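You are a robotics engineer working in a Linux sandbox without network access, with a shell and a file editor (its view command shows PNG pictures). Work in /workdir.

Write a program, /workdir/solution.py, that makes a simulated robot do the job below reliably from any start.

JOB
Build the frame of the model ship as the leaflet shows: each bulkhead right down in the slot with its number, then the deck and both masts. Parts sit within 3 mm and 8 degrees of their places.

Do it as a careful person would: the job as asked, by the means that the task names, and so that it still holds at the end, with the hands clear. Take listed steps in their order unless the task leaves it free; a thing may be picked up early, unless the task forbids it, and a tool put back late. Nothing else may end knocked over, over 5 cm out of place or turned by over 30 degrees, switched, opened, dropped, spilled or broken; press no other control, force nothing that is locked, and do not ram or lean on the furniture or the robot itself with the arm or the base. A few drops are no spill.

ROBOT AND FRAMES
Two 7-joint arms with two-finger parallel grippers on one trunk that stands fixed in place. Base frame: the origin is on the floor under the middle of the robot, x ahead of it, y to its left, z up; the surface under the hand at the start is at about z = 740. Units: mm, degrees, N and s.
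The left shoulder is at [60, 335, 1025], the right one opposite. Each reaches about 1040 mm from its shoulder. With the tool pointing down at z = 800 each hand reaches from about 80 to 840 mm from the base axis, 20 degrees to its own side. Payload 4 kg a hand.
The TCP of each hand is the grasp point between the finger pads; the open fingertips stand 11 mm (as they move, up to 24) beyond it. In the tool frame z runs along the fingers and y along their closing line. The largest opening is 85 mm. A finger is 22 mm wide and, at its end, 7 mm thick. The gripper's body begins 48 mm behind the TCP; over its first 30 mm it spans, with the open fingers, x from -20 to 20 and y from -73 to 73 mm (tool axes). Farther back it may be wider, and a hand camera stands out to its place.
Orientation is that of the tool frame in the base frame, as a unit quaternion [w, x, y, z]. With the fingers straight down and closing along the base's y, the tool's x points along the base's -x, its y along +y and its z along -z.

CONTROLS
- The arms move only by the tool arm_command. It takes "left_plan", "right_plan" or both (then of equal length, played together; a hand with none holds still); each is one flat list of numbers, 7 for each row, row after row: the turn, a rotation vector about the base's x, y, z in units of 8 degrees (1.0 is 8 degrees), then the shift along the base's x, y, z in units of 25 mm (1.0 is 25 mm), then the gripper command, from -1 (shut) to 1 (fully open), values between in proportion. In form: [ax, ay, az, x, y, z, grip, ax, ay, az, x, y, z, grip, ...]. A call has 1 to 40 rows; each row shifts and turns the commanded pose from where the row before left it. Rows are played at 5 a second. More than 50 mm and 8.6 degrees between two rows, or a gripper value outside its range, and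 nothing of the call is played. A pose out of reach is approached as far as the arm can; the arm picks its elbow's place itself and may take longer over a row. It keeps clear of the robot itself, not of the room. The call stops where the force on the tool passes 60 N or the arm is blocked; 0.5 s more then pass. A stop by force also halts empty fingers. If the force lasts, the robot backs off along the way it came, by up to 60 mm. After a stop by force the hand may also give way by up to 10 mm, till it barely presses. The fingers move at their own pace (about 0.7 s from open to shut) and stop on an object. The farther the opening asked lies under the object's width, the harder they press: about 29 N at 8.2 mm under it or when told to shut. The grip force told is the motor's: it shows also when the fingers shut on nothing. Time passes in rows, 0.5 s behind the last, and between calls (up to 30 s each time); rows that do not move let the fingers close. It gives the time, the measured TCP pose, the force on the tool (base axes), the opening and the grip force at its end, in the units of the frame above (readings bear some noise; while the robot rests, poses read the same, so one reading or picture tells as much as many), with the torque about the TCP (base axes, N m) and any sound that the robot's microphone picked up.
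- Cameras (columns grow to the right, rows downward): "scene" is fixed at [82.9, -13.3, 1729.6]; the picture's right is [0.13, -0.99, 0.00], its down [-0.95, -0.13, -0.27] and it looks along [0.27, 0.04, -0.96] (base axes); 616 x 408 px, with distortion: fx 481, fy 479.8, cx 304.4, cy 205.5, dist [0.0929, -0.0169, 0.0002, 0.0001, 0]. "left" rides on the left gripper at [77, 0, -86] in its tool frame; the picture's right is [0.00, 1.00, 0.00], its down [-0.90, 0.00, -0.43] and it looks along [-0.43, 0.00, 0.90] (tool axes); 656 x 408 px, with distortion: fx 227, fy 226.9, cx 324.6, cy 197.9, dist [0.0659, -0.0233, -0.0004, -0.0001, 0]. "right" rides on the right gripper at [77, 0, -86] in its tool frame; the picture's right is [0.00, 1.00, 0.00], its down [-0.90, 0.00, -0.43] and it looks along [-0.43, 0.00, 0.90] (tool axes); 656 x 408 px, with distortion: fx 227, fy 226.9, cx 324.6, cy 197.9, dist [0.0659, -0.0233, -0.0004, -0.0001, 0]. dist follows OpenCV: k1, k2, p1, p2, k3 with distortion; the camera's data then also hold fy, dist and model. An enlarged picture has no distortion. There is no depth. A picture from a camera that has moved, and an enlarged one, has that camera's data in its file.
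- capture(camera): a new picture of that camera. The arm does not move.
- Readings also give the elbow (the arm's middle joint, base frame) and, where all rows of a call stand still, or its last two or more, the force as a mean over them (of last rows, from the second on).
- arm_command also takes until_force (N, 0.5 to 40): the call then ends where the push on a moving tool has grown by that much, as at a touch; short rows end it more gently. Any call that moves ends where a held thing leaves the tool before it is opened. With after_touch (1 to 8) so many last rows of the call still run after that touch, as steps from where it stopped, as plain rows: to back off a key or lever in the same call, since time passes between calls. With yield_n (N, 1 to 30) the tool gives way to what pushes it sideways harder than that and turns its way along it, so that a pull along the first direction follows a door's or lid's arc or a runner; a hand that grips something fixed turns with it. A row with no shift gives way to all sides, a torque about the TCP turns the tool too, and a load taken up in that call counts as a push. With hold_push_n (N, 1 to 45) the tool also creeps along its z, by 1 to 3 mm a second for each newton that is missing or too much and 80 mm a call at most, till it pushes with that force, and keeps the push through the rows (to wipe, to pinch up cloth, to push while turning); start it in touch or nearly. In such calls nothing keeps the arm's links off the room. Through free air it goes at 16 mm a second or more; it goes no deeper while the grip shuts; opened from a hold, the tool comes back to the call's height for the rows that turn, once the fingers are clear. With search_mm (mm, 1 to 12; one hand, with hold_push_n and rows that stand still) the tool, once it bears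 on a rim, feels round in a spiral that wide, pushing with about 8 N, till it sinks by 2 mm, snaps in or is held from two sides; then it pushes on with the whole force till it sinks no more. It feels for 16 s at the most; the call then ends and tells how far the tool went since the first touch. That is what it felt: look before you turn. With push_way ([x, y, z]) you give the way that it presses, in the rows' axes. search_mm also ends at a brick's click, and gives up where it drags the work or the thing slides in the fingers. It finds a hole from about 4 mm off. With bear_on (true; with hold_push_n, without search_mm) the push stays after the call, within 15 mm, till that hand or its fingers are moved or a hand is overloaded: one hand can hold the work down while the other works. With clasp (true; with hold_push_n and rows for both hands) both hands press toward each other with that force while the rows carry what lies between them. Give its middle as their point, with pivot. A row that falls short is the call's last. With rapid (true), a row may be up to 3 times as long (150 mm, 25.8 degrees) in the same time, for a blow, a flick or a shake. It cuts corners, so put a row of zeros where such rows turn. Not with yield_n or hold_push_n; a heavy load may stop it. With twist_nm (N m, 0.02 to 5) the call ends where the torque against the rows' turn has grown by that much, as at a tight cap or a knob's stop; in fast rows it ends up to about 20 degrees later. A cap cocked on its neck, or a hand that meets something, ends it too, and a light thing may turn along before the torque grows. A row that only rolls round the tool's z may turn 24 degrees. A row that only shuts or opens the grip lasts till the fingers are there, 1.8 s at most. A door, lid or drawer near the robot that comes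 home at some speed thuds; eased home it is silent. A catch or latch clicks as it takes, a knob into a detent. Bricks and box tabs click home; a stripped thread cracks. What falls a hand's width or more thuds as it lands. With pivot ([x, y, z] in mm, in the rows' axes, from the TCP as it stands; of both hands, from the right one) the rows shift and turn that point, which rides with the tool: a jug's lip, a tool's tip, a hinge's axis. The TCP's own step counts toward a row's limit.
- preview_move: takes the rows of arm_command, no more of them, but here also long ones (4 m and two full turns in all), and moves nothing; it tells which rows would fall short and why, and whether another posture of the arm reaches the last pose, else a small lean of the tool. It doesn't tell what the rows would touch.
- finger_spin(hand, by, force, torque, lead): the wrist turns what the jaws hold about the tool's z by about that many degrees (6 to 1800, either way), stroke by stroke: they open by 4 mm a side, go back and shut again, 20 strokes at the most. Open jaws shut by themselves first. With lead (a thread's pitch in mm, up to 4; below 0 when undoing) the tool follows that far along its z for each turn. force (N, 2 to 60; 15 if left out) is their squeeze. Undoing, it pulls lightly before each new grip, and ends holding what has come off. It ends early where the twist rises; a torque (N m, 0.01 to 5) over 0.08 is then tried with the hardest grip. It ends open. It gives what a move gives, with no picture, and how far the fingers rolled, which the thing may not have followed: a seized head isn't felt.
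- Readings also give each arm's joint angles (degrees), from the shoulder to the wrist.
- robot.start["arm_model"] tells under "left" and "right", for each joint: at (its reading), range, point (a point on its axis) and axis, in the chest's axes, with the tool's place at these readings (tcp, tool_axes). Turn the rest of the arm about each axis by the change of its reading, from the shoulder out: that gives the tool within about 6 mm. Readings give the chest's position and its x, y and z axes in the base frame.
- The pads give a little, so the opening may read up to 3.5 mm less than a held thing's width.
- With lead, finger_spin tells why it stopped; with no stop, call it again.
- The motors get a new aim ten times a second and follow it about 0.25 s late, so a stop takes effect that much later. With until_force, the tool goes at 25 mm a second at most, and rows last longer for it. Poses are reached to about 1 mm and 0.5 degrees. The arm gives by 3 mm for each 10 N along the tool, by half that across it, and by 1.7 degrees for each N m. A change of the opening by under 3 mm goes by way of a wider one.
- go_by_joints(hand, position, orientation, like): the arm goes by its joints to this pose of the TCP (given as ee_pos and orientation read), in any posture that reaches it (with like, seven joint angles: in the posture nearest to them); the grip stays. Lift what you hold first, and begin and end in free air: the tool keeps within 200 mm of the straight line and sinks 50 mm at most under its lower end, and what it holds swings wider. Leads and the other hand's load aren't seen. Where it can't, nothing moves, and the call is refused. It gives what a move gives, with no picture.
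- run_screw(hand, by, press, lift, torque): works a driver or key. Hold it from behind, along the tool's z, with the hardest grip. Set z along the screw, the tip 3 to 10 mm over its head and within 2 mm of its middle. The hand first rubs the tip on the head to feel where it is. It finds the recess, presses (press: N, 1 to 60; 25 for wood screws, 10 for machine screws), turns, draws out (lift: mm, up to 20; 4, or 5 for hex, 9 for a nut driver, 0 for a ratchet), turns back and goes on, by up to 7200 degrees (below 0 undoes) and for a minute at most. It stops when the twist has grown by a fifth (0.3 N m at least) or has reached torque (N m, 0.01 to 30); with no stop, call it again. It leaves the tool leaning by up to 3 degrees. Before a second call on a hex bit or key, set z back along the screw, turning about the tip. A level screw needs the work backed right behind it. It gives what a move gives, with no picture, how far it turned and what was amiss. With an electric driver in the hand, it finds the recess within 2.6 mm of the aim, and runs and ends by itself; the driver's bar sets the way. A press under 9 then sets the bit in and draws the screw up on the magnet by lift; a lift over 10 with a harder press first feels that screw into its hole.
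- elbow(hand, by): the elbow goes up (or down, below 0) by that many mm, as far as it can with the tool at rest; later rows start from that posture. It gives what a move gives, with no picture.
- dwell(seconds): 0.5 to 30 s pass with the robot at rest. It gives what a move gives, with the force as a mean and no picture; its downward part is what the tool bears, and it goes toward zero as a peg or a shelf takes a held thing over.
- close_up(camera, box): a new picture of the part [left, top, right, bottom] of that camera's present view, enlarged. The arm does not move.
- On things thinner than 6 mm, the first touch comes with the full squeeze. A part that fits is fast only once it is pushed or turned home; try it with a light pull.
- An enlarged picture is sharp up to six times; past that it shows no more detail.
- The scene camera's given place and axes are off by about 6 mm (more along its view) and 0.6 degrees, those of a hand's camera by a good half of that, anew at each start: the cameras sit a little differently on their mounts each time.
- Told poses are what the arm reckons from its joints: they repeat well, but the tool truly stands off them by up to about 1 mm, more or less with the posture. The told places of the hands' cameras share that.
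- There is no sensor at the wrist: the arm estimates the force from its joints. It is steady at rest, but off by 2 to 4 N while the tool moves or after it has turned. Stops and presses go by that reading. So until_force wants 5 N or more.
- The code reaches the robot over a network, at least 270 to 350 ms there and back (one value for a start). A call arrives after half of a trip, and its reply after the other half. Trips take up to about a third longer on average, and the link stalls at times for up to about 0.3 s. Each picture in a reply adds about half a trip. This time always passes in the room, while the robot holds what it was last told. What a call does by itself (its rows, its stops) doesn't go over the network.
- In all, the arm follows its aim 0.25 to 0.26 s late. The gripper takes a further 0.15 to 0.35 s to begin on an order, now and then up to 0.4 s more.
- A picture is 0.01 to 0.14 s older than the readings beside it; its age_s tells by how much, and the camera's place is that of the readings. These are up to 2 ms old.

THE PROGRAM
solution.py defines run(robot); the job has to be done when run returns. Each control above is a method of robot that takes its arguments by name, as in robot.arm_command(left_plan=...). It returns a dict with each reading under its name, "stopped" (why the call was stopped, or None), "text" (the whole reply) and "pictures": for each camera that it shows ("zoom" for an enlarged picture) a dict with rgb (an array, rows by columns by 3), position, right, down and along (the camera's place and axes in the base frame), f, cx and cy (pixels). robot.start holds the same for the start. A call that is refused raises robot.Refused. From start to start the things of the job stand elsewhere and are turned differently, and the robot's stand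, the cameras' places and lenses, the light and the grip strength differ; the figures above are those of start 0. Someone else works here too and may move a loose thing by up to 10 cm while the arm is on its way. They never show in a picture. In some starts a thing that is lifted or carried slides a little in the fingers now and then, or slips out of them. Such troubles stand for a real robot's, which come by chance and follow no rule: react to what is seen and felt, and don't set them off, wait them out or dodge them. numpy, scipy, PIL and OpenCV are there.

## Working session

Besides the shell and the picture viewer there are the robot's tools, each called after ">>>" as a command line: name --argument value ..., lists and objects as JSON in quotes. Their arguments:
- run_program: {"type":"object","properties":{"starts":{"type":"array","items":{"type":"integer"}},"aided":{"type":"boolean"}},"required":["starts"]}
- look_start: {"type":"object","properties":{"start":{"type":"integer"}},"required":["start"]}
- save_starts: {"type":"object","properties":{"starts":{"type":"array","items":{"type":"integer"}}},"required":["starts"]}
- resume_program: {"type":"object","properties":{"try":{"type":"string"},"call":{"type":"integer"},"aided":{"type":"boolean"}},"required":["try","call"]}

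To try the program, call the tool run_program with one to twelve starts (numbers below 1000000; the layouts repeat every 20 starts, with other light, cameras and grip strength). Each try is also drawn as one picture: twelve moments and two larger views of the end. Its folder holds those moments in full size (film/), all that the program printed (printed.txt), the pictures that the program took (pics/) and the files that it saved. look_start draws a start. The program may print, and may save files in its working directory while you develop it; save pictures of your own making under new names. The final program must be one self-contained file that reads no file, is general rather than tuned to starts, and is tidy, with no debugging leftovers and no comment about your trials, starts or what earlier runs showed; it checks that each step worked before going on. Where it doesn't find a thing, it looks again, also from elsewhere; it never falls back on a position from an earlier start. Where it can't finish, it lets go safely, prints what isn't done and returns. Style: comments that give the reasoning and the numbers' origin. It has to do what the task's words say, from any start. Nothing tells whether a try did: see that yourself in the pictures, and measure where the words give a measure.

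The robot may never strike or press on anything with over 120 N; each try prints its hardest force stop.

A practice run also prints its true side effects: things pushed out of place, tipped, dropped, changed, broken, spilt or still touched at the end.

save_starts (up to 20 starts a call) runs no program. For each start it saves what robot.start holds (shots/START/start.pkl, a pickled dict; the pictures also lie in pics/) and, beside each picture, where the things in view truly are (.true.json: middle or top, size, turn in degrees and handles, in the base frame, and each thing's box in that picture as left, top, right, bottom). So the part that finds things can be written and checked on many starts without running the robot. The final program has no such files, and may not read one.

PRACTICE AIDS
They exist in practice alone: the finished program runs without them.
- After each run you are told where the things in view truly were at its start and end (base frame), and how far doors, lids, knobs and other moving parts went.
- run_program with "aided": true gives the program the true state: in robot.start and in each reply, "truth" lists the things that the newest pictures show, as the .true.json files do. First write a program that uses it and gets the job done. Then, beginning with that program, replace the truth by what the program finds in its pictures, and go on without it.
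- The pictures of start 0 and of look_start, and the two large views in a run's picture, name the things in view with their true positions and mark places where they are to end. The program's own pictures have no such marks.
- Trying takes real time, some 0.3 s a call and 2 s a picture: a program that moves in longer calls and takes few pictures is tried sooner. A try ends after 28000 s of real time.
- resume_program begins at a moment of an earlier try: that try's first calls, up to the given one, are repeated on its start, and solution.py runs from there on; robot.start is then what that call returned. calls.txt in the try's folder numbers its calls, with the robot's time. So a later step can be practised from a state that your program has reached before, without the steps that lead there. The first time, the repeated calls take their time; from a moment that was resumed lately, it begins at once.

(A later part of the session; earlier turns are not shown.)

```bash
cd /workdir; python3 -c "
import pickle,numpy as np
for i in range(20):
    s=pickle.load(open(f'shots/{i}/start.pkl','rb'))
    print(i,np.round(s['left_joint angles']).astype(int),np.round(s['right_joint angles']).astype(int),s['left_orientation'],s['right_orientation'])
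"
```

```text
0 [  4  20 -34  81  11  82 142] [-20  30 -57  79  25  84 144] [0.0, 0.0, 1.0, 0.0] [0.0, 0.0, 1.0, 0.0]
1 [-11  31 -48  81  23  78 143] [-39  38 -82  90  38  85 136] [0.0, 0.0, 1.0, 0.0] [0.001, 0.0, 1.0, 0.0]
2 [-10  26 -38  83  16  76 151] [-41  34 -82  86  34  88 140] [0.001, 0.002, 1.0, 0.0] [0.001, 0.0, 1.0, 0.001]
3 [ 14  36 -29  58  16  90 141] [118 -38  77  93  37  96 140] [0.0, 0.0, 1.0, -0.001] [0.001, 0.0, 1.0, 0.0]
4 [-34  27 -82  87  27  89 132] [-19  33 -57  84  28  78 140] [0.0, -0.001, 1.0, 0.0] [0.0, 0.0, 1.0, -0.001]
5 [-16  25 -41  88  17  74 152] [ -1  21 -41  83  14  81 140] [0.0, -0.001, 1.0, 0.0] [-0.001, -0.001, 1.0, -0.001]
6 [ -1  18 -36  84  10  81 145] [-39  34 -80  86  34  88 140] [0.0, -0.001, 1.0, 0.0] [-0.001, 0.0, 1.0, 0.001]
7 [-37  31 -69  92  30  78 144] [  0  20 -40  80  13  84 141] [0.0, 0.0, 1.0, 0.0] [0.001, 0.0, 1.0, 0.0]
8 [  3  33 -36  74  19  79 142] [-38  34 -79  85  33  88 140] [0.0, 0.0, 1.0, 0.0] [0.001, 0.0, 1.0, 0.0]
9 [-10  32 -47  82  24  76 142] [-41  35 -82  87  35  88 139] [0.001, -0.001, 1.0, 0.0] [0.001, -0.001, 1.0, 0.0]
10 [ 20  22 -20  73   7  86 142] [-40  39 -68  84  36  81 150] [0.001, -0.001, 1.0, 0.0] [0.0, 0.0, 1.0, 0.0]
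11 [ -2  15 -33  89   8  79 149] [-27  32 -68  80  29  87 141] [0.0, -0.001, 1.0, 0.0] [0.001, 0.0, 1.0, 0.0]
12 [ 21  24 -20  76   8  82 140] [-46  31 -83  84  30  91 145] [0.0, -0.001, 1.0, 0.0] [0.0, 0.0, 1.0, 0.001]
13 [-32  26 -64  82  23  86 150] [ -4  20 -42  87  14  78 140] [0.0, 0.001, 1.0, 0.0] [0.0, 0.0, 1.0, 0.0]
14 [-23  18 -60  83  15  88 143] [-38  30 -75  81  29  90 145] [0.001, 0.0, 1.0, -0.001] [0.001, 0.0, 1.0, 0.0]
15 [ 14  21 -25  75   9  86 142] [-45  31 -82  84  30  91 145] [-0.001, 0.001, 1.0, 0.0] [0.0, 0.0, 1.0, 0.001]
16 [  22   23   39   86  -15   76 -162] [ 14  22 -26  75   9  86 141] [0.0, 0.0, 1.0, 0.0] [0.0, 0.0, 1.0, 0.0]
17 [ -4  31 -40  77  20  79 144] [-16  28 -51  79  22  83 146] [-0.001, -0.001, 1.0, 0.0] [0.001, 0.001, 1.0, 0.0]
18 [-14  10 -38  88   6  85 156] [  6  20 -33  78  10  86 142] [-0.001, -0.001, 1.0, 0.0] [0.0, 0.0, 1.0, 0.0]
19 [ -6  26 -36  78  15  80 150] [-38  19 -75  88  19  86 142] [0.001, 0.001, 1.0, 0.0] [0.001, -0.001, 1.0, 0.0]
```

>>> save_starts --starts '[23,43,63,36,56,34,1003,20,40,999999]'

```text
shots/23: start.pkl, pics/000_scene.true.json, pics/000_right.true.json, pics/000_left.true.json
shots/43: start.pkl, pics/000_scene.true.json, pics/000_right.true.json, pics/000_left.true.json
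shots/63: start.pkl, pics/000_scene.true.json, pics/000_right.true.json, pics/000_left.true.json
shots/36: start.pkl, pics/000_scene.true.json, pics/000_right.true.json, pics/000_left.true.json
shots/56: start.pkl, pics/000_scene.true.json, pics/000_right.true.json, pics/000_left.true.json
shots/34: start.pkl, pics/000_scene.true.json, pics/000_right.true.json, pics/000_left.true.json
shots/1003: start.pkl, pics/000_scene.true.json, pics/000_right.true.json, pics/000_left.true.json
shots/20: start.pkl, pics/000_scene.true.json, pics/000_right.true.json, pics/000_left.true.json
shots/40: start.pkl, pics/000_scene.true.json, pics/000_right.true.json, pics/000_left.true.json
shots/999999: start.pkl, pics/000_scene.true.json, pics/000_right.true.json, pics/000_left.true.json
```

```bash
cd /workdir; python3 -c "
import pickle,numpy as np,json
for i in [23, 43, 63, 1003,36, 56, 34,  20, 40, 999999]:
    s=pickle.load(open(f'shots/{i}/start.pkl','rb'))
    T=json.load(open(f'shots/{i}/pics/000_scene.true.json'))['things']
    print(i,np.round(s['left_joint angles']).astype(int),np.round(s['right_joint angles']).astype(int),s['pictures']['scene']['position'],[(t['centre'],t['yaw']) for t in T if t['name'] in('keel','ship leaflet')])
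"
```

```text
23 [ 20  35 -19  52  11  94 145] [-33  33 -73  85  32  85 140] [  36.3   -4.5 1696.1] [([701.0, -119.0, 873.0], -95.0), ([493.0, -50.0, 798.0], -90.0)]
43 [ 11  20 -27  75   9  88 143] [-34  35 -72  92  34  78 138] [  49.8  -66.9 1702.6] [([701.0, -119.0, 873.0], -95.0), ([493.0, -50.0, 798.0], -90.0)]
63 [  7  20 -31  80  10  82 142] [120 -40  76  94  38  96 137] [ 111.2 -187.5 1712.6] [([493.0, -50.0, 798.0], -90.0), ([701.0, -119.0, 873.0], -95.0)]
1003 [  3  33 -36  73  19  80 142] [-44  36 -86  90  36  88 138] [  31.5 -113.  1692.5] [([493.0, -50.0, 798.0], -90.0), ([701.0, -119.0, 873.0], -95.0)]
36 [  32   27   60   93  -24   74 -147] [ 34  16 -10  84   3  80 135] [  23.8  108.3 1725.3] [([443.0, 100.0, 798.0], -90.0), ([659.0, 102.0, 873.0], -82.0)]
56 [-34  37 -66  80  33  84 149] [  5  34 -33  74  18  77 142] [  14.3   29.6 1718.3] [([659.0, 102.0, 873.0], -82.0), ([443.0, 100.0, 798.0], -90.0)]
34 [ -5  14 -36  87   8  81 149] [-30  35 -53  81  28  78 156] [ 259.6   -0.  1752.4] [([543.0, 0.0, 798.0], -90.0), ([769.0, 66.0, 873.0], -94.0)]
20 [  5  33 -35  70  18  82 143] [-34  39 -65  81  35  81 150] [-368.7  855.2 2096.6] [([657.0, 39.0, 873.0], -94.0), ([443.0, 0.0, 798.0], -90.0)]
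40 [-15  26 -46  82  19  80 149] [-44  39 -87  93  39  86 135] [ 107.4 -126.6 1726. ] [([657.0, 39.0, 873.0], -94.0), ([443.0, 0.0, 798.0], -90.0)]
999999 [ -8  25 -34  83  14  76 152] [-35  34 -72  90  32  80 140] [  66.5 -131.3 1722.6] [([644.0, 87.0, 873.0], -91.0), ([443.0, 0.0, 798.0], -90.0)]
```

```bash
cd /workdir; cat > w/collect.py <<'EOF'
import numpy as np, cv2, pickle, sys
from scipy.spatial.transform import Rotation as Rot
def quat_R(q): return Rot.from_quat([q[1],q[2],q[3],q[0]]).as_matrix()
DOWN=np.diag([-1.,1,-1])
def Rz(a): return Rot.from_euler('z',a,degrees=True).as_matrix()
def Ry(a): return Rot.from_euler('y',a,degrees=True).as_matrix()
def Rx(a): return Rot.from_euler('x',a,degrees=True).as_matrix()
W={1:52,2:72,3:86,4:96,5:90,6:78,7:62,8:44}
def proj(p,X):
    X=np.atleast_2d(X)-p['position']; z=X@p['along']; x=X@p['right']/z; y=X@p['down']/z
    d=p['dist']; r2=x*x+y*y; k=1+d[0]*r2+d[1]*r2*r2
    return np.c_[p['f']*x*k+p['cx'],p['f']*y*k+p['cy']]
class C:
    def __init__(s,r):
        s.r=r; s.st=r.start; s.g={'left':1,'right':1}; s.cmd={h:s.pose(h) for h in('left','right')}
    def pose(s,h): return np.array(s.st[h+'_ee_pos']),quat_R(s.st[h+'_orientation'])
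    def path(s,h,wps,g=None,**kw):
        if g is not None: s.g[h]=g/42.5-1
        rows=[]; p0,R0=s.cmd[h]
        for p,R,step in wps:
            p=np.array(p,float)
            rv=np.degrees(Rot.from_matrix(R@R0.T).as_rotvec()); d=p-p0
            n=int(max(1,np.ceil(np.linalg.norm(d)/step),np.ceil(np.linalg.norm(rv)/8.3)))
            rows+=[list(rv/n/8)+list(d/n/25)+[s.g[h]]]*n; p0,R0=p,R
        s.st=s.r.arm_command(**{h+'_plan':[float(v) for r in rows for v in r]},**kw)
        m,Rm=s.pose(h); e=m-p0; er=Rot.from_matrix(Rm@R0.T).as_rotvec()
        if np.linalg.norm(e)>3: s.cmd[h]=(m,Rm)
        else: s.cmd[h]=(p0+.3*e,Rot.from_rotvec(.3*er).as_matrix()@R0)
        ex=[l[:150] for l in s.st['text'].split('\n') if not l.startswith(('left_','right_','t:','chest','truth','left joints','right joints')) and 'as was asked' not in l]
        print(s.st['t'],h,np.round(p0,1),'err',np.round(e,1),np.round(np.degrees(er),1),s.st[h+'_wrist_force'],s.st[h+'_grip_width'],s.st[h+'_grip_force'],np.round(s.st[h+'_joint angles']).astype(int),'EX' if ex else '',ex or '')
    def zat(s,h,X,half,name):
        c=dict(s.r.start['pictures'][h])
        if h!='scene':
            st=s.r.start; p0,R0=np.array(st[h+'_ee_pos']),quat_R(st[h+'_orientation']); p,R=s.pose(h); M=R@R0.T
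            c['position']=p+M@(c['position']-p0)
            for k in('right','down','along'): c[k]=M@c[k]
        X=np.array(X,float); u=proj(c,X)[0]; H,Wd=c['rgb'].shape[:2]
        r=half*c['f']/((X-c['position'])@c['along']); r=min(r,H/2); w=r*Wd/H
        u=np.clip(u,[w,r],[Wd-w,H-r])
        o=s.r.close_up(camera=h,box=[int(v) for v in(u[0]-w,u[1]-r,u[0]+w,u[1]+r)]); p=dict(o['pictures']['zoom']); p['cam']=h
        p['state']={k:v for k,v in s.st.items() if k not in('pictures','arm_model')}; p['truth']=o.get('truth')
        if o.get('truth'): s.st=dict(s.st,truth=o['truth'])
        pickle.dump(p,open(name+'.pkl','wb'))
def run(robot):
    sys.stdout=open('log.txt','w',1)
    b=C(robot)
    T=robot.start['truth']
    K=np.array([t for t in T if t['name']=='keel'][0]['centre']); K[2]=751
    P=lambda x,y,z:K+[x,y,z]
    cur=[None]
    def me():
        l=[t for t in b.st['truth'] if cur[0] and t['size']==cur[0]['size']]
        return l[0] if l else None
    def inhand(h):
        p,R=b.pose(h); return R.T@(np.array(me()['centre'])-p)
    def tr(h):
        t=me()
        if t: print('      T',t['name'],np.array(t['centre'])-K,t['yaw'],t['tilt'],'inhand',np.round(inhand(h),1))
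    def go(h,w,**kw): b.path(h,w,**kw); tr(h)
    def grip(h,g): go(h,[b.cmd[h]+(9,)],g=g)
    SG={'left':1,'right':-1}; OT={'left':'right','right':'left'}
    for h,sg in SG.items():
        try:
            b.st=robot.go_by_joints(hand=h,position=[420,sg*260,1080],orientation=[0,0,1,0],like=[-25,22,-50,88,17,78,155])
            print('joints',robot.start[h+'_joint angles'],b.st[h+'_joint angles'],b.st['t'],b.st['stopped'])
        except robot.Refused as e: print('REFUSED',robot.start[h+'_joint angles'],e)
        b.cmd[h]=b.pose(h)
    for h in SG: b.zat(h,P(0,0,0),1000,'wide_'+h)
    b.zat('scene',P(-68,0,0),260,'wide_scene')
    park=lambda h:(P(-20,SG[h]*290,200),Rz(45*SG[h])@DOWN,45)
    for h,sg in SG.items():
        for i,(p,R) in enumerate([(P(-60,sg*40,140),Ry(-30)@DOWN),(P(30,sg*60,150),DOWN),(P(-50,sg*130,160),Rz(90*sg)@DOWN),(P(-30,sg*60,150),Rz(170*sg)@DOWN)]):
            go(h,[(p,R,45)]); b.zat(h,P(0,sg*(70 if i==2 else 50),50),90,f'cal{i}_{h}')
        go(h,[(P(-40,sg*268,190),Rz(20*sg)@DOWN,45)]); b.zat(h,P(-70,sg*268,50),125,f'rack_{h}')
        go(h,[park(h)])
    def watch(o,y,z=150):
        sg=SG[o]; go(o,[(P(-20,y+sg*150,z),Rx(-30*sg)@DOWN,45)],g=10)
    def lost(h,tag,i0):
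        if b.st[h+'_grip_width']<2.5:
            print('LOST',tag); b.zat('scene',P(-68,0,0),260,tag+'_lost_scene'); tr(h); b.zat(h,P(0,0,0),1000,tag+'_lost_own'); return True
        if me() and np.linalg.norm(inhand(h)-i0)>1.8: print('SLID',tag,np.round(inhand(h)-i0,1),me()['tilt'])
    for n in range(1,9):
        cur[0]=[t for t in T if t['name']=='bulkhead' and t['size'][1]==W[n]][0]; c=np.array(cur[0]['centre'])
        sg=1 if c[1]>K[1] else -1; h='left' if sg>0 else 'right'; o=OT[h]
        print('== bulkhead',n,h)
        R=Rz(90*sg)@DOWN
        off=19 if W[n]>60 else 17
        g=np.array([c[0],c[1]+off*sg,811-32+24])
        go(h,[(g+[35,0,130],R,45),(g+[35,0,75],R,45)],g=25); b.zat(h,c,W[n]/2+15,f'b{n}_pre0')
        go(h,[(g+[0,0,65],R,45)]); b.zat(h,c,W[n]/2+15,f'b{n}_pre1')
        go(h,[(g,R,15)])
        grip(h,0); i0=inhand(h)
        s=P(off,171-38*n,70)
        go(h,[(g+[0,0,45],R,15),(g+[0,0,120],R,35)])
        if lost(h,f'b{n}lift',i0): go(h,[park(h)]); continue
        go(h,[(s+[0,0,100],DOWN,40)])
        if lost(h,f'b{n}carry',i0): go(h,[park(h)]); continue
        watch(o,171-38*n)
        b.zat(o,P(0,171-38*n,150),60,f'b{n}_high')
        d=inhand(h)-i0
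        if np.linalg.norm(d)>1.8: s=s-DOWN@d*[1,0,1]
        go(h,[(s+[0,0,48],DOWN,25)])
        if lost(h,f'b{n}lower',i0): go(o,[park(o)]); go(h,[park(h)]); continue
        b.zat(o,P(0,171-38*n,85),60,f'b{n}_hov_o'); b.zat(h,P(-10,171-38*n,85),60,f'b{n}_hov_h')
        go(h,[(s+[0,0,-5],DOWN,5)],until_force=8)
        grip(h,13)
        go(h,[(s+[0,0,45],DOWN,20),(s+[0,0,90],DOWN,40)])
        b.zat(o,P(0,171-38*n,65),60,f'b{n}_in_o'); tr(h)
        go(o,[park(o)]); go(h,[park(h)])
    print('== deck'); h='left'; o='right'
    cur[0]=[t for t in T if t['name']=='deck'][0]; c=np.array(cur[0]['centre'])
    g=np.array([c[0],c[1]-10,762+2+21])
    go(h,[(g+[30,0,170],DOWN,45),(g+[30,0,80],DOWN,40)],g=66); b.zat(h,c,110,'deck_pre0')
    c=np.array(me()['centre']);g=np.array([c[0],c[1]-10,762+2+21])
    go(h,[(g+[0,0,40],DOWN,40)]); b.zat(h,c,110,'deck_pre1')
    go(h,[(g,DOWN,10)])
    grip(h,0); i0=inhand(h)
    s=P(0,-16,g[2]-759+78)
    for _ in [0]:
        go(h,[(g+[0,0,120],DOWN,25)])
        if lost(h,'decklift',i0): break
        go(h,[(s+[0,0,50],DOWN,30)])
        if lost(h,'deckcarry',i0): break
        watch(o,-50)
        go(h,[(s+[0,0,22],DOWN,10)])
        if lost(h,'decklower',i0): break
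        b.zat(o,P(0,-60,85),110,'deck_hov_o'); b.zat(h,P(0,0,85),120,'deck_hov_h')
        go(h,[(s+[0,0,-4],DOWN,5)],until_force=8)
        grip(h,62)
        go(h,[(s+[0,0,70],DOWN,30)])
        b.zat(h,P(0,0,85),120,'deck_in_h')
    go(o,[park(o)]); go(h,[park(h)])
    for h,name,L,y in(('right','short mast',108,-76),('left','tall mast',135,38)):
        print('==',name); o=OT[h]; tag=name[:4]; sg=SG[h]
        cur[0]=[t for t in T if t['name']==name][0]; c=np.array(cur[0]['centre'])
        g=np.array([c[0],c[1],751+L+24-15])
        go(h,[(g+[0,0,110],Rz(70*sg)@DOWN,45),(g+[0,0,35],Rz(70*sg)@DOWN,45)],g=40); b.zat(h,c+[0,0,30],50,tag+'_pre0')
        go(h,[(g+[0,0,35],DOWN,45)]); b.zat(h,c+[0,0,30],50,tag+'_pre1')
        go(h,[(g,DOWN,15)],g=25)
        grip(h,0); i0=inhand(h)
        s=P(0,y,81+L+9)
        go(h,[(g+[0,0,40],DOWN,15),(g+[0,0,120],DOWN,35)])
        if lost(h,tag+'lift',i0): continue
        go(h,[(s+[0,0,40],DOWN,40)])
        if lost(h,tag+'carry',i0): go(h,[park(h)]); continue
        watch(o,y,150 if o=='left' else 215)
        go(h,[(s+[0,0,6],DOWN,15)])
        if not lost(h,tag+'lower',i0):
            b.zat(o,P(0,y,75+L/2),L/2+15,tag+'_hov_o'); b.zat(h,P(0,y,110),60,tag+'_hov_h')
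            if o=='left': b.zat(o,P(0,y,90),20,tag+'_foot')
            go(h,[(s+[0,0,-40],DOWN,5)],until_force=8)
            grip(h,25)
            go(h,[(s+[0,0,20],DOWN,30)])
            b.zat(o,P(0,y,60+L/2),L/2+15,tag+'_in_o'); b.zat(h,P(0,y,110),60,tag+'_in_h')
        go(o,[park(o)]); go(h,[(park(h)[0]+[0,0,50],)+park(h)[1:]])
    b.zat('scene',P(-68,0,0),260,'end_scene')
EOF
cp w/collect.py solution.py
```

```text
(no output)
```

>>> run_program --starts '[3,16,7,12,1,8,20,5,9,10]' --aided true

```text
start 3: the program ran to its end; ended at 375 s after 237 calls; force stops 0; side effects: none; picture: runs/008_start3/film.png
truly, at the start (base frame, mm): bulkhead middle [435.0, 218.0, 796.0], turned 0.0 degrees; bulkhead middle [539.0, -318.0, 794.0], turned 0.0 degrees; bulkhead middle [383.0, -318.0, 793.0], turned 0.0 degrees; bulkhead middle [487.0, 218.0, 792.0], turned 0.0 degrees; bulkhead middle [487.0, -318.0, 793.0], turned 0.0 degrees; bulkhead middle [383.0, 218.0, 793.0], turned 0.0 degrees; bulkhead middle [539.0, 218.0, 794.0], turned 0.0 degrees; bulkhead middle [435.0, -318.0, 796.0], turned 0.0 degrees; deck middle [353.0, -51.0, 768.0], turned -90.0 degrees; tall mast middle [315.0, 165.0, 819.0], turned -90.0 degrees; short mast middle [315.0, -265.0, 805.0], turned -90.0 degrees; keel middle [493.0, -50.0, 798.0], turned -90.0 degrees; ship leaflet middle [701.0, -119.0, 873.0], turned -95.0 degrees; ship project board middle [425.0, -50.0, 770.0], turned -90.0 degrees
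truly, at the end (base frame, mm): bulkhead middle [493.0, 83.0, 814.0], turned -90.0 degrees; bulkhead middle [493.0, 45.0, 812.0], turned 90.0 degrees; bulkhead middle [493.0, 7.0, 811.0], turned 90.0 degrees; bulkhead middle [493.0, -31.0, 810.0], turned -90.0 degrees; bulkhead middle [493.0, -69.0, 811.0], turned 90.0 degrees; bulkhead middle [493.0, -107.0, 811.0], turned -90.0 degrees; bulkhead middle [493.0, -145.0, 812.0], turned -90.0 degrees; bulkhead middle [493.0, -183.0, 814.0], turned 89.0 degrees; deck middle [493.0, -56.0, 838.0], turned -90.0 degrees; tall mast middle [493.0, -11.0, 869.0], turned -90.0 degrees; short mast middle [493.0, -126.0, 855.0], turned -90.0 degrees; ship leaflet middle [701.0, -119.0, 873.0], turned -95.0 degrees; keel middle [493.0, -50.0, 798.0], turned -90.0 degrees; ship project board middle [425.0, -50.0, 770.0], turned -90.0 degrees; red tape gun middle [669.0, -606.0, 769.0], turned 10.0 degrees

start 16: the program ran to its end; ended at 398 s after 237 calls; force stops 0; side effects: none; picture: runs/008_start16/film.png
truly, at the start (base frame, mm): bulkhead middle [385.0, 368.0, 796.0], turned 0.0 degrees; bulkhead middle [489.0, -168.0, 794.0], turned 0.0 degrees; bulkhead middle [333.0, -168.0, 793.0], turned 0.0 degrees; bulkhead middle [437.0, 368.0, 792.0], turned 0.0 degrees; bulkhead middle [437.0, -168.0, 793.0], turned 0.0 degrees; bulkhead middle [333.0, 368.0, 793.0], turned 0.0 degrees; bulkhead middle [489.0, 368.0, 794.0], turned 0.0 degrees; bulkhead middle [385.0, -168.0, 796.0], turned 0.0 degrees; deck middle [303.0, 99.0, 768.0], turned -90.0 degrees; tall mast middle [265.0, 315.0, 819.0], turned -90.0 degrees; short mast middle [265.0, -115.0, 805.0], turned -90.0 degrees; ship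 leaflet middle [659.0, 102.0, 873.0], turned -82.0 degrees; keel middle [443.0, 100.0, 798.0], turned -90.0 degrees; ship project board middle [375.0, 100.0, 770.0], turned -90.0 degrees
truly, at the end (base frame, mm): bulkhead middle [442.0, 233.0, 814.0], turned -90.0 degrees; bulkhead middle [442.0, 195.0, 812.0], turned 90.0 degrees; bulkhead middle [442.0, 157.0, 811.0], turned 90.0 degrees; bulkhead middle [442.0, 119.0, 810.0], turned -90.0 degrees; bulkhead middle [442.0, 81.0, 811.0], turned 90.0 degrees; bulkhead middle [442.0, 43.0, 811.0], turned -90.0 degrees; bulkhead middle [442.0, 5.0, 812.0], turned -90.0 degrees; bulkhead middle [442.0, -33.0, 814.0], turned 89.0 degrees; deck middle [443.0, 93.0, 838.0], turned -90.0 degrees; tall mast middle [443.0, 138.0, 869.0], turned -90.0 degrees; short mast middle [442.0, 24.0, 855.0], turned -90.0 degrees; keel middle [442.0, 100.0, 798.0], turned -90.0 degrees; ship project board middle [374.0, 100.0, 770.0], turned -90.0 degrees; red tape gun middle [619.0, -456.0, 769.0], turned 10.0 degrees; ship leaflet middle [659.0, 102.0, 873.0], turned -82.0 degrees

start 7: the program ran to its end; ended at 396 s after 237 calls; force stops 0; side effects: none; picture: runs/008_start7/film.png
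truly, at the start (base frame, mm): bulkhead middle [385.0, 368.0, 796.0], turned 0.0 degrees; bulkhead middle [489.0, -168.0, 794.0], turned 0.0 degrees; bulkhead middle [333.0, -168.0, 793.0], turned 0.0 degrees; bulkhead middle [437.0, 368.0, 792.0], turned 0.0 degrees; bulkhead middle [437.0, -168.0, 793.0], turned 0.0 degrees; bulkhead middle [333.0, 368.0, 793.0], turned 0.0 degrees; bulkhead middle [489.0, 368.0, 794.0], turned 0.0 degrees; bulkhead middle [385.0, -168.0, 796.0], turned 0.0 degrees; deck middle [303.0, 99.0, 768.0], turned -90.0 degrees; tall mast middle [265.0, 315.0, 819.0], turned -90.0 degrees; short mast middle [265.0, -115.0, 805.0], turned -90.0 degrees; keel middle [443.0, 100.0, 798.0], turned -90.0 degrees; ship project board middle [375.0, 100.0, 770.0], turned -90.0 degrees; ship leaflet middle [650.0, 4.0, 873.0], turned -94.0 degrees
truly, at the end (base frame, mm): bulkhead middle [444.0, 233.0, 814.0], turned -91.0 degrees; bulkhead middle [444.0, 195.0, 812.0], turned 90.0 degrees; bulkhead middle [535.0, 160.0, 782.0], turned 88.0 degrees; bulkhead middle [444.0, 119.0, 810.0], turned -90.0 degrees; bulkhead middle [444.0, 81.0, 811.0], turned 90.0 degrees; bulkhead middle [443.0, 43.0, 811.0], turned -90.0 degrees; bulkhead middle [443.0, 5.0, 812.0], turned -90.0 degrees; bulkhead middle [443.0, -33.0, 814.0], turned 90.0 degrees; deck middle [443.0, 93.0, 838.0], turned -90.0 degrees; tall mast middle [444.0, 138.0, 869.0], turned -90.0 degrees; short mast middle [443.0, 24.0, 855.0], turned -64.0 degrees; ship leaflet middle [650.0, 4.0, 873.0], turned -94.0 degrees; keel middle [444.0, 100.0, 798.0], turned -90.0 degrees; ship project board middle [375.0, 100.0, 770.0], turned -90.0 degrees; red tape gun middle [619.0,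 -456.0, 769.0], turned 10.0 degrees

start 12: the program ran to its end; ended at 392 s after 237 calls; force stops 0; side effects: none; picture: runs/008_start12/film.png
truly, at the start (base frame, mm): bulkhead middle [485.0, 218.0, 796.0], turned 0.0 degrees; bulkhead middle [589.0, -318.0, 794.0], turned 0.0 degrees; bulkhead middle [433.0, -318.0, 793.0], turned 0.0 degrees; bulkhead middle [537.0, 218.0, 792.0], turned 0.0 degrees; bulkhead middle [537.0, -318.0, 793.0], turned 0.0 degrees; bulkhead middle [433.0, 218.0, 793.0], turned 0.0 degrees; bulkhead middle [589.0, 218.0, 794.0], turned 0.0 degrees; bulkhead middle [485.0, -318.0, 796.0], turned 0.0 degrees; deck middle [403.0, -51.0, 768.0], turned -90.0 degrees; tall mast middle [365.0, 165.0, 819.0], turned -90.0 degrees; short mast middle [365.0, -265.0, 805.0], turned -90.0 degrees; keel middle [543.0, -50.0, 798.0], turned -90.0 degrees; ship project board middle [475.0, -50.0, 770.0], turned -90.0 degrees; ship leaflet middle [777.0, -32.0, 873.0], turned -87.0 degrees
truly, at the end (base frame, mm): bulkhead middle [543.0, 83.0, 814.0], turned -91.0 degrees; bulkhead middle [543.0, 45.0, 812.0], turned 91.0 degrees; bulkhead middle [543.0, 7.0, 811.0], turned 90.0 degrees; bulkhead middle [543.0, -31.0, 810.0], turned -90.0 degrees; bulkhead middle [543.0, -69.0, 811.0], turned 90.0 degrees; bulkhead middle [543.0, -107.0, 811.0], turned -90.0 degrees; bulkhead middle [543.0, -145.0, 812.0], turned -90.0 degrees; bulkhead middle [543.0, -183.0, 814.0], turned 88.0 degrees; deck middle [543.0, -57.0, 838.0], turned -90.0 degrees; tall mast middle [543.0, -12.0, 869.0], turned -72.0 degrees; short mast middle [543.0, -126.0, 855.0], turned -90.0 degrees; keel middle [543.0, -50.0, 798.0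], turned -90.0 degrees; ship project board middle [475.0, -50.0, 770.0], turned -90.0 degrees; red tape gun middle [719.0, -606.0, 769.0], turned 10.0 degrees; ship leaflet middle [777.0, -32.0, 873.0], turned -87.0 degrees

start 1: the program ran to its end; ended at 391 s after 237 calls; force stops 0; side effects: none; picture: runs/008_start1/film.png
truly, at the start (base frame, mm): bulkhead middle [435.0, 268.0, 796.0], turned 0.0 degrees; bulkhead middle [539.0, -268.0, 794.0], turned 0.0 degrees; bulkhead middle [383.0, -268.0, 793.0], turned 0.0 degrees; bulkhead middle [487.0, 268.0, 792.0], turned 0.0 degrees; bulkhead middle [487.0, -268.0, 793.0], turned 0.0 degrees; bulkhead middle [383.0, 268.0, 793.0], turned 0.0 degrees; bulkhead middle [539.0, 268.0, 794.0], turned 0.0 degrees; bulkhead middle [435.0, -268.0, 796.0], turned 0.0 degrees; deck middle [353.0, -1.0, 768.0], turned -90.0 degrees; tall mast middle [315.0, 215.0, 819.0], turned -90.0 degrees; short mast middle [315.0, -215.0, 805.0], turned -90.0 degrees; keel middle [493.0, 0.0, 798.0], turned -90.0 degrees; ship project board middle [425.0, 0.0, 770.0], turned -90.0 degrees; ship leaflet middle [711.0, -77.0, 873.0], turned -89.0 degrees; red tape gun middle [669.0, -556.0, 769.0], turned 10.0 degrees
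truly, at the end (base frame, mm): bulkhead middle [493.0, 133.0, 814.0], turned -90.0 degrees; bulkhead middle [493.0, 95.0, 812.0], turned 90.0 degrees; bulkhead middle [597.0, 57.0, 792.0], turned 92.0 degrees; bulkhead middle [493.0, 19.0, 810.0], turned -90.0 degrees; bulkhead middle [493.0, -19.0, 811.0], turned 90.0 degrees; bulkhead middle [493.0, -57.0, 811.0], turned -90.0 degrees; bulkhead middle [493.0, -95.0, 812.0], turned -90.0 degrees; bulkhead middle [493.0, -133.0, 814.0], turned 89.0 degrees; deck middle [493.0, -7.0, 838.0], turned -90.0 degrees; tall mast middle [493.0, 38.0, 869.0], turned -90.0 degrees; short mast middle [493.0, -76.0, 855.0], turned -90.0 degrees; ship leaflet middle [711.0, -77.0, 873.0], turned -89.0 degrees; keel middle [493.0, 0.0, 798.0], turned -90.0 degrees; ship project board middle [425.0, 0.0, 770.0], turned -90.0 degrees; red tape gun middle [669.0, -556.0, 769.0], turned 10.0 degrees

start 8: the program ran to its end; ended at 393 s after 237 calls; force stops 0; side effects: none; picture: runs/008_start8/film.png
truly, at the start (base frame, mm): bulkhead middle [485.0, 268.0, 796.0], turned 0.0 degrees; bulkhead middle [589.0, -268.0, 794.0], turned 0.0 degrees; bulkhead middle [433.0, -268.0, 793.0], turned 0.0 degrees; bulkhead middle [537.0, 268.0, 792.0], turned 0.0 degrees; bulkhead middle [537.0, -268.0, 793.0], turned 0.0 degrees; bulkhead middle [433.0, 268.0, 793.0], turned 0.0 degrees; bulkhead middle [589.0, 268.0, 794.0], turned 0.0 degrees; bulkhead middle [485.0, -268.0, 796.0], turned 0.0 degrees; deck middle [403.0, -1.0, 768.0], turned -90.0 degrees; tall mast middle [365.0, 215.0, 819.0], turned -90.0 degrees; short mast middle [365.0, -215.0, 805.0], turned -90.0 degrees; keel middle [543.0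, 0.0, 798.0], turned -90.0 degrees; ship project board middle [475.0, 0.0, 770.0], turned -90.0 degrees; ship leaflet middle [762.0, -110.0, 873.0], turned -82.0 degrees
truly, at the end (base frame, mm): bulkhead middle [543.0, 133.0, 814.0], turned -90.0 degrees; bulkhead middle [543.0, 95.0, 812.0], turned 90.0 degrees; bulkhead middle [543.0, 57.0, 811.0], turned 90.0 degrees; bulkhead middle [543.0, 19.0, 810.0], turned -90.0 degrees; bulkhead middle [543.0, -19.0, 811.0], turned 90.0 degrees; bulkhead middle [543.0, -57.0, 811.0], turned -90.0 degrees; bulkhead middle [543.0, -95.0, 812.0], turned -90.0 degrees; bulkhead middle [542.0, -133.0, 814.0], turned 89.0 degrees; deck middle [543.0, -7.0, 838.0], turned -90.0 degrees; tall mast middle [542.0, 38.0, 869.0], turned -90.0 degrees; short mast middle [543.0, -79.0, 855.0], turned -75.0 degrees; ship leaflet middle [762.0, -110.0, 873.0], turned -82.0 degrees; keel middle [543.0, 0.0, 798.0], turned -90.0 degrees; ship project board middle [475.0, 0.0, 770.0], turned -90.0 degrees; red tape gun middle [719.0, -556.0, 769.0], turned 10.0 degrees

start 20: the program crashed; ended at 356 s after 217 calls; force stops 0; side effects: none; picture: runs/008_start20/film.png
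truly, at the start (base frame, mm): bulkhead middle [385.0, 268.0, 796.0], turned 0.0 degrees; bulkhead middle [489.0, -268.0, 794.0], turned 0.0 degrees; bulkhead middle [333.0, -268.0, 793.0], turned 0.0 degrees; bulkhead middle [437.0, 268.0, 792.0], turned 0.0 degrees; bulkhead middle [437.0, -268.0, 793.0], turned 0.0 degrees; bulkhead middle [333.0, 268.0, 793.0], turned 0.0 degrees; bulkhead middle [489.0, 268.0, 794.0], turned 0.0 degrees; bulkhead middle [385.0, -268.0, 796.0], turned 0.0 degrees; deck middle [303.0, -1.0, 768.0], turned -90.0 degrees; short mast middle [265.0, -215.0, 805.0], turned -90.0 degrees; ship leaflet middle [657.0, 39.0, 873.0], turned -94.0 degrees; keel middle [443.0, 0.0, 798.0], turned -90.0 degrees; red tape gun middle [619.0, -556.0, 769.0], turned 10.0 degrees; ship project board middle [375.0, 0.0, 770.0], turned -90.0 degrees
truly, at the end (base frame, mm): bulkhead middle [443.0, 133.0, 814.0], turned -90.0 degrees; bulkhead middle [443.0, 95.0, 812.0], turned 90.0 degrees; bulkhead middle [443.0, 57.0, 811.0], turned 90.0 degrees; bulkhead middle [443.0, 19.0, 810.0], turned -90.0 degrees; bulkhead middle [443.0, -19.0, 811.0], turned 90.0 degrees; bulkhead middle [443.0, -57.0, 811.0], turned -90.0 degrees; bulkhead middle [443.0, -95.0, 812.0], turned -89.0 degrees; bulkhead middle [443.0, -133.0, 814.0], turned 90.0 degrees; deck middle [443.0, -7.0, 838.0], turned -90.0 degrees; short mast middle [443.0, -76.0, 855.0], turned -89.0 degrees; keel middle [443.0, 0.0, 798.0], turned -90.0 degrees; ship project board middle [375.0, 0.0, 770.0], turned -90.0 degrees; ship leaflet middle [657.0, 39.0, 873.0], turned -94.0 degrees; red tape gun middle [619.0, -556.0, 769.0], turned 10.0 degrees
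Traceback (most recent call last):
  File "solution.py", line 135, in run
    cur[0]=[t for t in T if t['name']==name][0]; c=np.array(cur[0]['centre'])
           ~~~~~~~~~~~~~~~~~~~~~~~~~~~~~~~~~^^^
IndexError: list index out of range

start 5: the program ran to its end; ended at 392 s after 237 calls; force stops 0; side effects: none; picture: runs/008_start5/film.png
truly, at the start (base frame, mm): bulkhead middle [385.0, 318.0, 796.0], turned 0.0 degrees; bulkhead middle [489.0, -218.0, 794.0], turned 0.0 degrees; bulkhead middle [333.0, -218.0, 793.0], turned 0.0 degrees; bulkhead middle [437.0, 318.0, 792.0], turned 0.0 degrees; bulkhead middle [437.0, -218.0, 793.0], turned 0.0 degrees; bulkhead middle [333.0, 318.0, 793.0], turned 0.0 degrees; bulkhead middle [489.0, 318.0, 794.0], turned 0.0 degrees; bulkhead middle [385.0, -218.0, 796.0], turned 0.0 degrees; deck middle [303.0, 49.0, 768.0], turned -90.0 degrees; tall mast middle [265.0, 265.0, 819.0], turned -90.0 degrees; short mast middle [265.0, -165.0, 805.0], turned -90.0 degrees; keel middle [443.0, 50.0, 798.0], turned -90.0 degrees; ship leaflet middle [655.0, 32.0, 873.0], turned -87.0 degrees; ship project board middle [375.0, 50.0, 770.0], turned -90.0 degrees
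truly, at the end (base frame, mm): bulkhead middle [443.0, 183.0, 814.0], turned -90.0 degrees; bulkhead middle [443.0, 145.0, 812.0], turned 89.0 degrees; bulkhead middle [443.0, 107.0, 811.0], turned 90.0 degrees; bulkhead middle [443.0, 69.0, 810.0], turned -90.0 degrees; bulkhead middle [443.0, 31.0, 811.0], turned 90.0 degrees; bulkhead middle [442.0, -7.0, 811.0], turned -90.0 degrees; bulkhead middle [442.0, -45.0, 812.0], turned -90.0 degrees; bulkhead middle [442.0, -83.0, 814.0], turned 89.0 degrees; deck middle [443.0, 43.0, 838.0], turned -90.0 degrees; tall mast middle [443.0, 88.0, 869.0], turned -90.0 degrees; short mast middle [442.0, -26.0, 855.0], turned -90.0 degrees; keel middle [443.0, 50.0, 798.0], turned -90.0 degrees; ship project board middle [375.0, 50.0, 770.0], turned -90.0 degrees; ship leaflet middle [655.0, 32.0, 873.0], turned -87.0 degrees; red tape gun middle [619.0, -506.0, 769.0], turned 10.0 degrees

start 9: the program ran to its end; ended at 381 s after 237 calls; force stops 0; side effects: none; picture: runs/008_start9/film.png
truly, at the start (base frame, mm): bulkhead middle [485.0, 268.0, 796.0], turned 0.0 degrees; bulkhead middle [589.0, -268.0, 794.0], turned 0.0 degrees; bulkhead middle [433.0, -268.0, 793.0], turned 0.0 degrees; bulkhead middle [537.0, 268.0, 792.0], turned 0.0 degrees; bulkhead middle [537.0, -268.0, 793.0], turned 0.0 degrees; bulkhead middle [433.0, 268.0, 793.0], turned 0.0 degrees; bulkhead middle [589.0, 268.0, 794.0], turned 0.0 degrees; bulkhead middle [485.0, -268.0, 796.0], turned 0.0 degrees; deck middle [403.0, -1.0, 768.0], turned -90.0 degrees; tall mast middle [365.0, 215.0, 819.0], turned -90.0 degrees; short mast middle [365.0, -215.0, 805.0], turned -90.0 degrees; keel middle [543.0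, 0.0, 798.0], turned -90.0 degrees; ship project board middle [475.0, 0.0, 770.0], turned -90.0 degrees; ship leaflet middle [771.0, 20.0, 873.0], turned -85.0 degrees
truly, at the end (base frame, mm): bulkhead middle [543.0, 133.0, 814.0], turned -88.0 degrees; bulkhead middle [543.0, 95.0, 812.0], turned 90.0 degrees; bulkhead middle [543.0, 57.0, 811.0], turned 90.0 degrees; bulkhead middle [543.0, 19.0, 810.0], turned -90.0 degrees; bulkhead middle [543.0, -19.0, 811.0], turned 90.0 degrees; bulkhead middle [543.0, -57.0, 811.0], turned -90.0 degrees; bulkhead middle [543.0, -95.0, 812.0], turned -90.0 degrees; bulkhead middle [543.0, -133.0, 814.0], turned 89.0 degrees; deck middle [543.0, -7.0, 838.0], turned -90.0 degrees; tall mast middle [543.0, 38.0, 869.0], turned -90.0 degrees; short mast middle [543.0, -76.0, 855.0], turned -90.0 degrees; keel middle [543.0, 0.0, 798.0], turned -90.0 degrees; ship project board middle [475.0, 0.0, 770.0], turned -90.0 degrees; red tape gun middle [719.0, -556.0, 769.0], turned 10.0 degrees; ship leaflet middle [771.0, 20.0, 873.0], turned -85.0 degrees

start 10: the program ran to its end; ended at 386 s after 237 calls; force stops 0; side effects: none; picture: runs/008_start10/film.png
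truly, at the start (base frame, mm): bulkhead middle [435.0, 218.0, 796.0], turned 0.0 degrees; bulkhead middle [539.0, -318.0, 794.0], turned 0.0 degrees; bulkhead middle [383.0, -318.0, 793.0], turned 0.0 degrees; bulkhead middle [487.0, 218.0, 792.0], turned 0.0 degrees; bulkhead middle [487.0, -318.0, 793.0], turned 0.0 degrees; bulkhead middle [383.0, 218.0, 793.0], turned 0.0 degrees; bulkhead middle [539.0, 218.0, 794.0], turned 0.0 degrees; bulkhead middle [435.0, -318.0, 796.0], turned 0.0 degrees; deck middle [353.0, -51.0, 768.0], turned -90.0 degrees; tall mast middle [315.0, 165.0, 819.0], turned -90.0 degrees; short mast middle [315.0, -265.0, 805.0], turned -90.0 degrees; keel middle [493.0, -50.0, 798.0], turned -90.0 degrees; ship project board middle [425.0, -50.0, 770.0], turned -90.0 degrees; ship leaflet middle [717.0, 21.0, 873.0], turned -94.0 degrees; red tape gun middle [669.0, -606.0, 769.0], turned 10.0 degrees
truly, at the end (base frame, mm): bulkhead middle [492.0, 83.0, 814.0], turned -91.0 degrees; bulkhead middle [493.0, 45.0, 812.0], turned 90.0 degrees; bulkhead middle [493.0, 7.0, 811.0], turned 90.0 degrees; bulkhead middle [493.0, -31.0, 810.0], turned -90.0 degrees; bulkhead middle [493.0, -69.0, 811.0], turned 90.0 degrees; bulkhead middle [493.0, -107.0, 811.0], turned -90.0 degrees; bulkhead middle [493.0, -145.0, 812.0], turned -90.0 degrees; bulkhead middle [493.0, -183.0, 814.0], turned 89.0 degrees; deck middle [493.0, -57.0, 838.0], turned -90.0 degrees; tall mast middle [493.0, -12.0, 869.0], turned -90.0 degrees; short mast middle [493.0, -126.0, 855.0], turned -90.0 degrees; keel middle [493.0, -50.0, 798.0], turned -90.0 degrees; ship project board middle [425.0, -50.0, 770.0], turned -90.0 degrees; ship leaflet middle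 [717.0, 21.0, 873.0], turned -94.0 degrees; red tape gun middle [669.0, -606.0, 769.0], turned 10.0 degrees
```

```bash
cd /workdir; df -h . | tail -1; du -sh runs; grep -E "LOST|SLID|REFUSED|EX" runs/007*/log.txt | sed -e 's/runs.007_//; s/.log.txt//; s/ err.*EX/ EX/' | cut -c1-220; grep joints runs/007_start{3,16}/log.txt | cut -c1-160
```

```text
/dev/vda        252G  2.6G   79G   4% /
1.2G	runsgrep: runs/007*/log.txt: No such file or directory
grep: runs/007_start3/log.txt: No such file or directory
grep: runs/007_start16/log.txt: No such file or directory
```

```bash
cd /workdir; grep -E "LOST|SLID|REFUSED|EX" runs/008*/log.txt | sed -e 's/runs.008_//; s/.log.txt//; s/ err.*EX/ EX/' | cut -c1-160; grep joints runs/008_start{3,16}/log.txt | cut -c1-160; for s in 7 1; do awk '/== bulkhead 3/,/== bulkhead 4/' runs/008_start$s/log.txt | grep " T " | uniq | sed -n 5,13p; done; awk '/== short/,/== tall/' runs/008_start8/log.txt | grep " T " | uniq | sed -n 7,12p
```

```text
start1:SLID b3lift [ 5.2 -0.3 30.5] 12
start1:SLID b3carry [ 4.7 -0.9 30.5] 12
start1:SLID b3lower [ 4.2 -0.8 30.7] 12
start20:SLID b3lift [ 1.4 -0.1 23.9] 2
start20:SLID b3carry [ 2.1  0.6 23.6] 1
start20:SLID b3lower [ 1.2  0.2 23.7] 1
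start20:SLID b5lower [0.8 0.3 2.7] 5
start20:SLID b7carry [0.4 0.  2.7] 3
start20:SLID b7lower [ 0.5 -0.   2.8] 3
start5:SLID b1carry [-0.9 -1.3  0.8] 0
start7:SLID b2lift [ 0.7 -0.3  2.6] 3
start7:SLID b2carry [ 0.5 -0.2  2.3] 3
start7:SLID b2lower [ 0.6 -0.4  2.3] 3
start7:SLID b3lift [ 4.8 -0.3 42.5] 38
start7:SLID b3carry [ 5.3 -0.1 42. ] 38
start7:SLID b3lower [ 4.6 -0.  41.8] 38
runs/008_start3/log.txt:joints [14.4, 35.8, -29.0, 58.2, 16.4, 89.6, 141.2] [-30.7, 13.0, -51.9, 90.7, 10.4, 81.3, 158.2] 2.9 None
runs/008_start3/log.txt:joints [117.8, -37.5, 76.7, 92.7, 36.6, 95.8, 140.0] [-29.9, 13.2, -51.3, 90.4, 10.7, 81.6, 157.8] 10.4 None
runs/008_start16/log.txt:joints [21.8, 23.3, 38.8, 85.9, -14.8, 76.0, -161.7] [-29.7, 13.0, -50.4, 90.5, 10.0, 81.4, 158.3] 16.9 None
runs/008_start16/log.txt:joints [14.0, 21.6, -25.7, 74.6, 9.3, 85.8, 141.2] [-30.6, 13.2, -51.6, 90.4, 10.2, 81.5, 158.1] 19.9 None
      T bulkhead [-111. -263.  120.] 0.0 38 inhand [24.1 -0.7 52.9]
      T bulkhead [ -6.  57. 116.] 90.0 38 inhand [24.6 -0.5 52.4]
      T bulkhead [ -6.  57. 117.] 90.0 38 inhand [ -13.9 -112.9  104.2]
      T bulkhead [  0.  57. 109.] 90.0 38 inhand [23.9 -0.4 52.2]
      T bulkhead [-1. 57. 84.] 90.0 36 inhand [25.8 -0.4 51.1]
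      T bulkhead [92. 59. 35.] 89.0 94 inhand [-67.1   1.8 100.4]
      T bulkhead [92. 60. 31.] 88.0 87 inhand [-69.1   3.9 171. ]
      T bulkhead [92. 60. 31.] 88.0 87 inhand [  85.2 -239.3  172.1]
      T bulkhead [92. 60. 31.] 88.0 87 inhand [168.2 326.5 171. ]
      T bulkhead [-109. -263.  131.] 0.0 12 inhand [24.8  0.6 40.7]
      T bulkhead [ -4.  57. 128.] 90.0 12 inhand [24.2  0.  40.7]
      T bulkhead [ -5.  57. 128.] 90.0 11 inhand [ -13.8 -118.6   93.5]
      T bulkhead [  0.  57. 108.] 90.0 12 inhand [23.8  0.1 40.8]
      T bulkhead [-1. 57. 80.] 90.0 7 inhand [25.7  0.2 37.4]
      T bulkhead [104.  56.  42.] 92.0 130 inhand [-80.6  -0.7  75.3]
      T bulkhead [104.  57.  41.] 92.0 130 inhand [-80.4   0.2 150.4]
      T bulkhead [104.  57.  41.] 92.0 130 inhand [  77.8 -251.7  159.1]
      T bulkhead [104.  57.  41.] 92.0 130 inhand [158.5 331.6 159.7]
      T short mast [  0. -76. 175.] -90.0 0 inhand [ -19.7 -142.    51.6]
      T short mast [  1. -75. 142.] -89.0 1 inhand [-0.4 -0.1 62.1]
      T short mast [  0. -75. 135.] -89.0 1 inhand [ 1.   0.3 62. ]
      T short mast [  0. -79. 104.] -75.0 4 inhand [ 1.1 -4.1 93. ]
      T short mast [  0. -79. 104.] -75.0 4 inhand [ -1.3  -3.  114.5]
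      T short mast [  0. -79. 104.] -75.0 4 inhand [ 248.9 -274.7   97.5]
```

```bash
cd /workdir; rm -rf runs/00[2-8]*/pics; cat > w/mont.py <<'EOF'
import sys,cv2,numpy as np,pickle
def mont(out,cols,ims,names,scale=1):
    h=max(i.shape[0] for i in ims); w=max(i.shape[1] for i in ims)
    rows=(len(ims)+cols-1)//cols
    M=np.zeros((rows*h,cols*w,3),np.uint8)
    for k,(i,f) in enumerate(zip(ims,names)):
        i=i.copy(); cv2.putText(i,f,(4,14),0,0.5,(0,255,255),1)
        M[k//cols*h:k//cols*h+i.shape[0],k%cols*w:k%cols*w+i.shape[1]]=i
    if scale!=1: M=cv2.resize(M,None,fx=scale,fy=scale,interpolation=cv2.INTER_AREA)
    cv2.imwrite(out,M)
if __name__=='__main__':
    out,cols=sys.argv[1],int(sys.argv[2]); fs=sys.argv[3:]
    mont(out,cols,[pickle.load(open(f,'rb'))['rgb'][:,:,::-1] if f.endswith('pkl') else cv2.imread(f) for f in fs],['/'.join(f.split('/')[-2:])[:-4] for f in fs])
EOF
d=runs/008_start; python3 w/mont.py w/a.png 3 ${d}7/{b3_hov_o,b8_hov_o,b2_pre0,rack_left,cal2_right,wide_left}.pkl ${d}8/{deck_hov_o,shor_hov_o,shor_foot}.pkl
```

```text
(no output)
```

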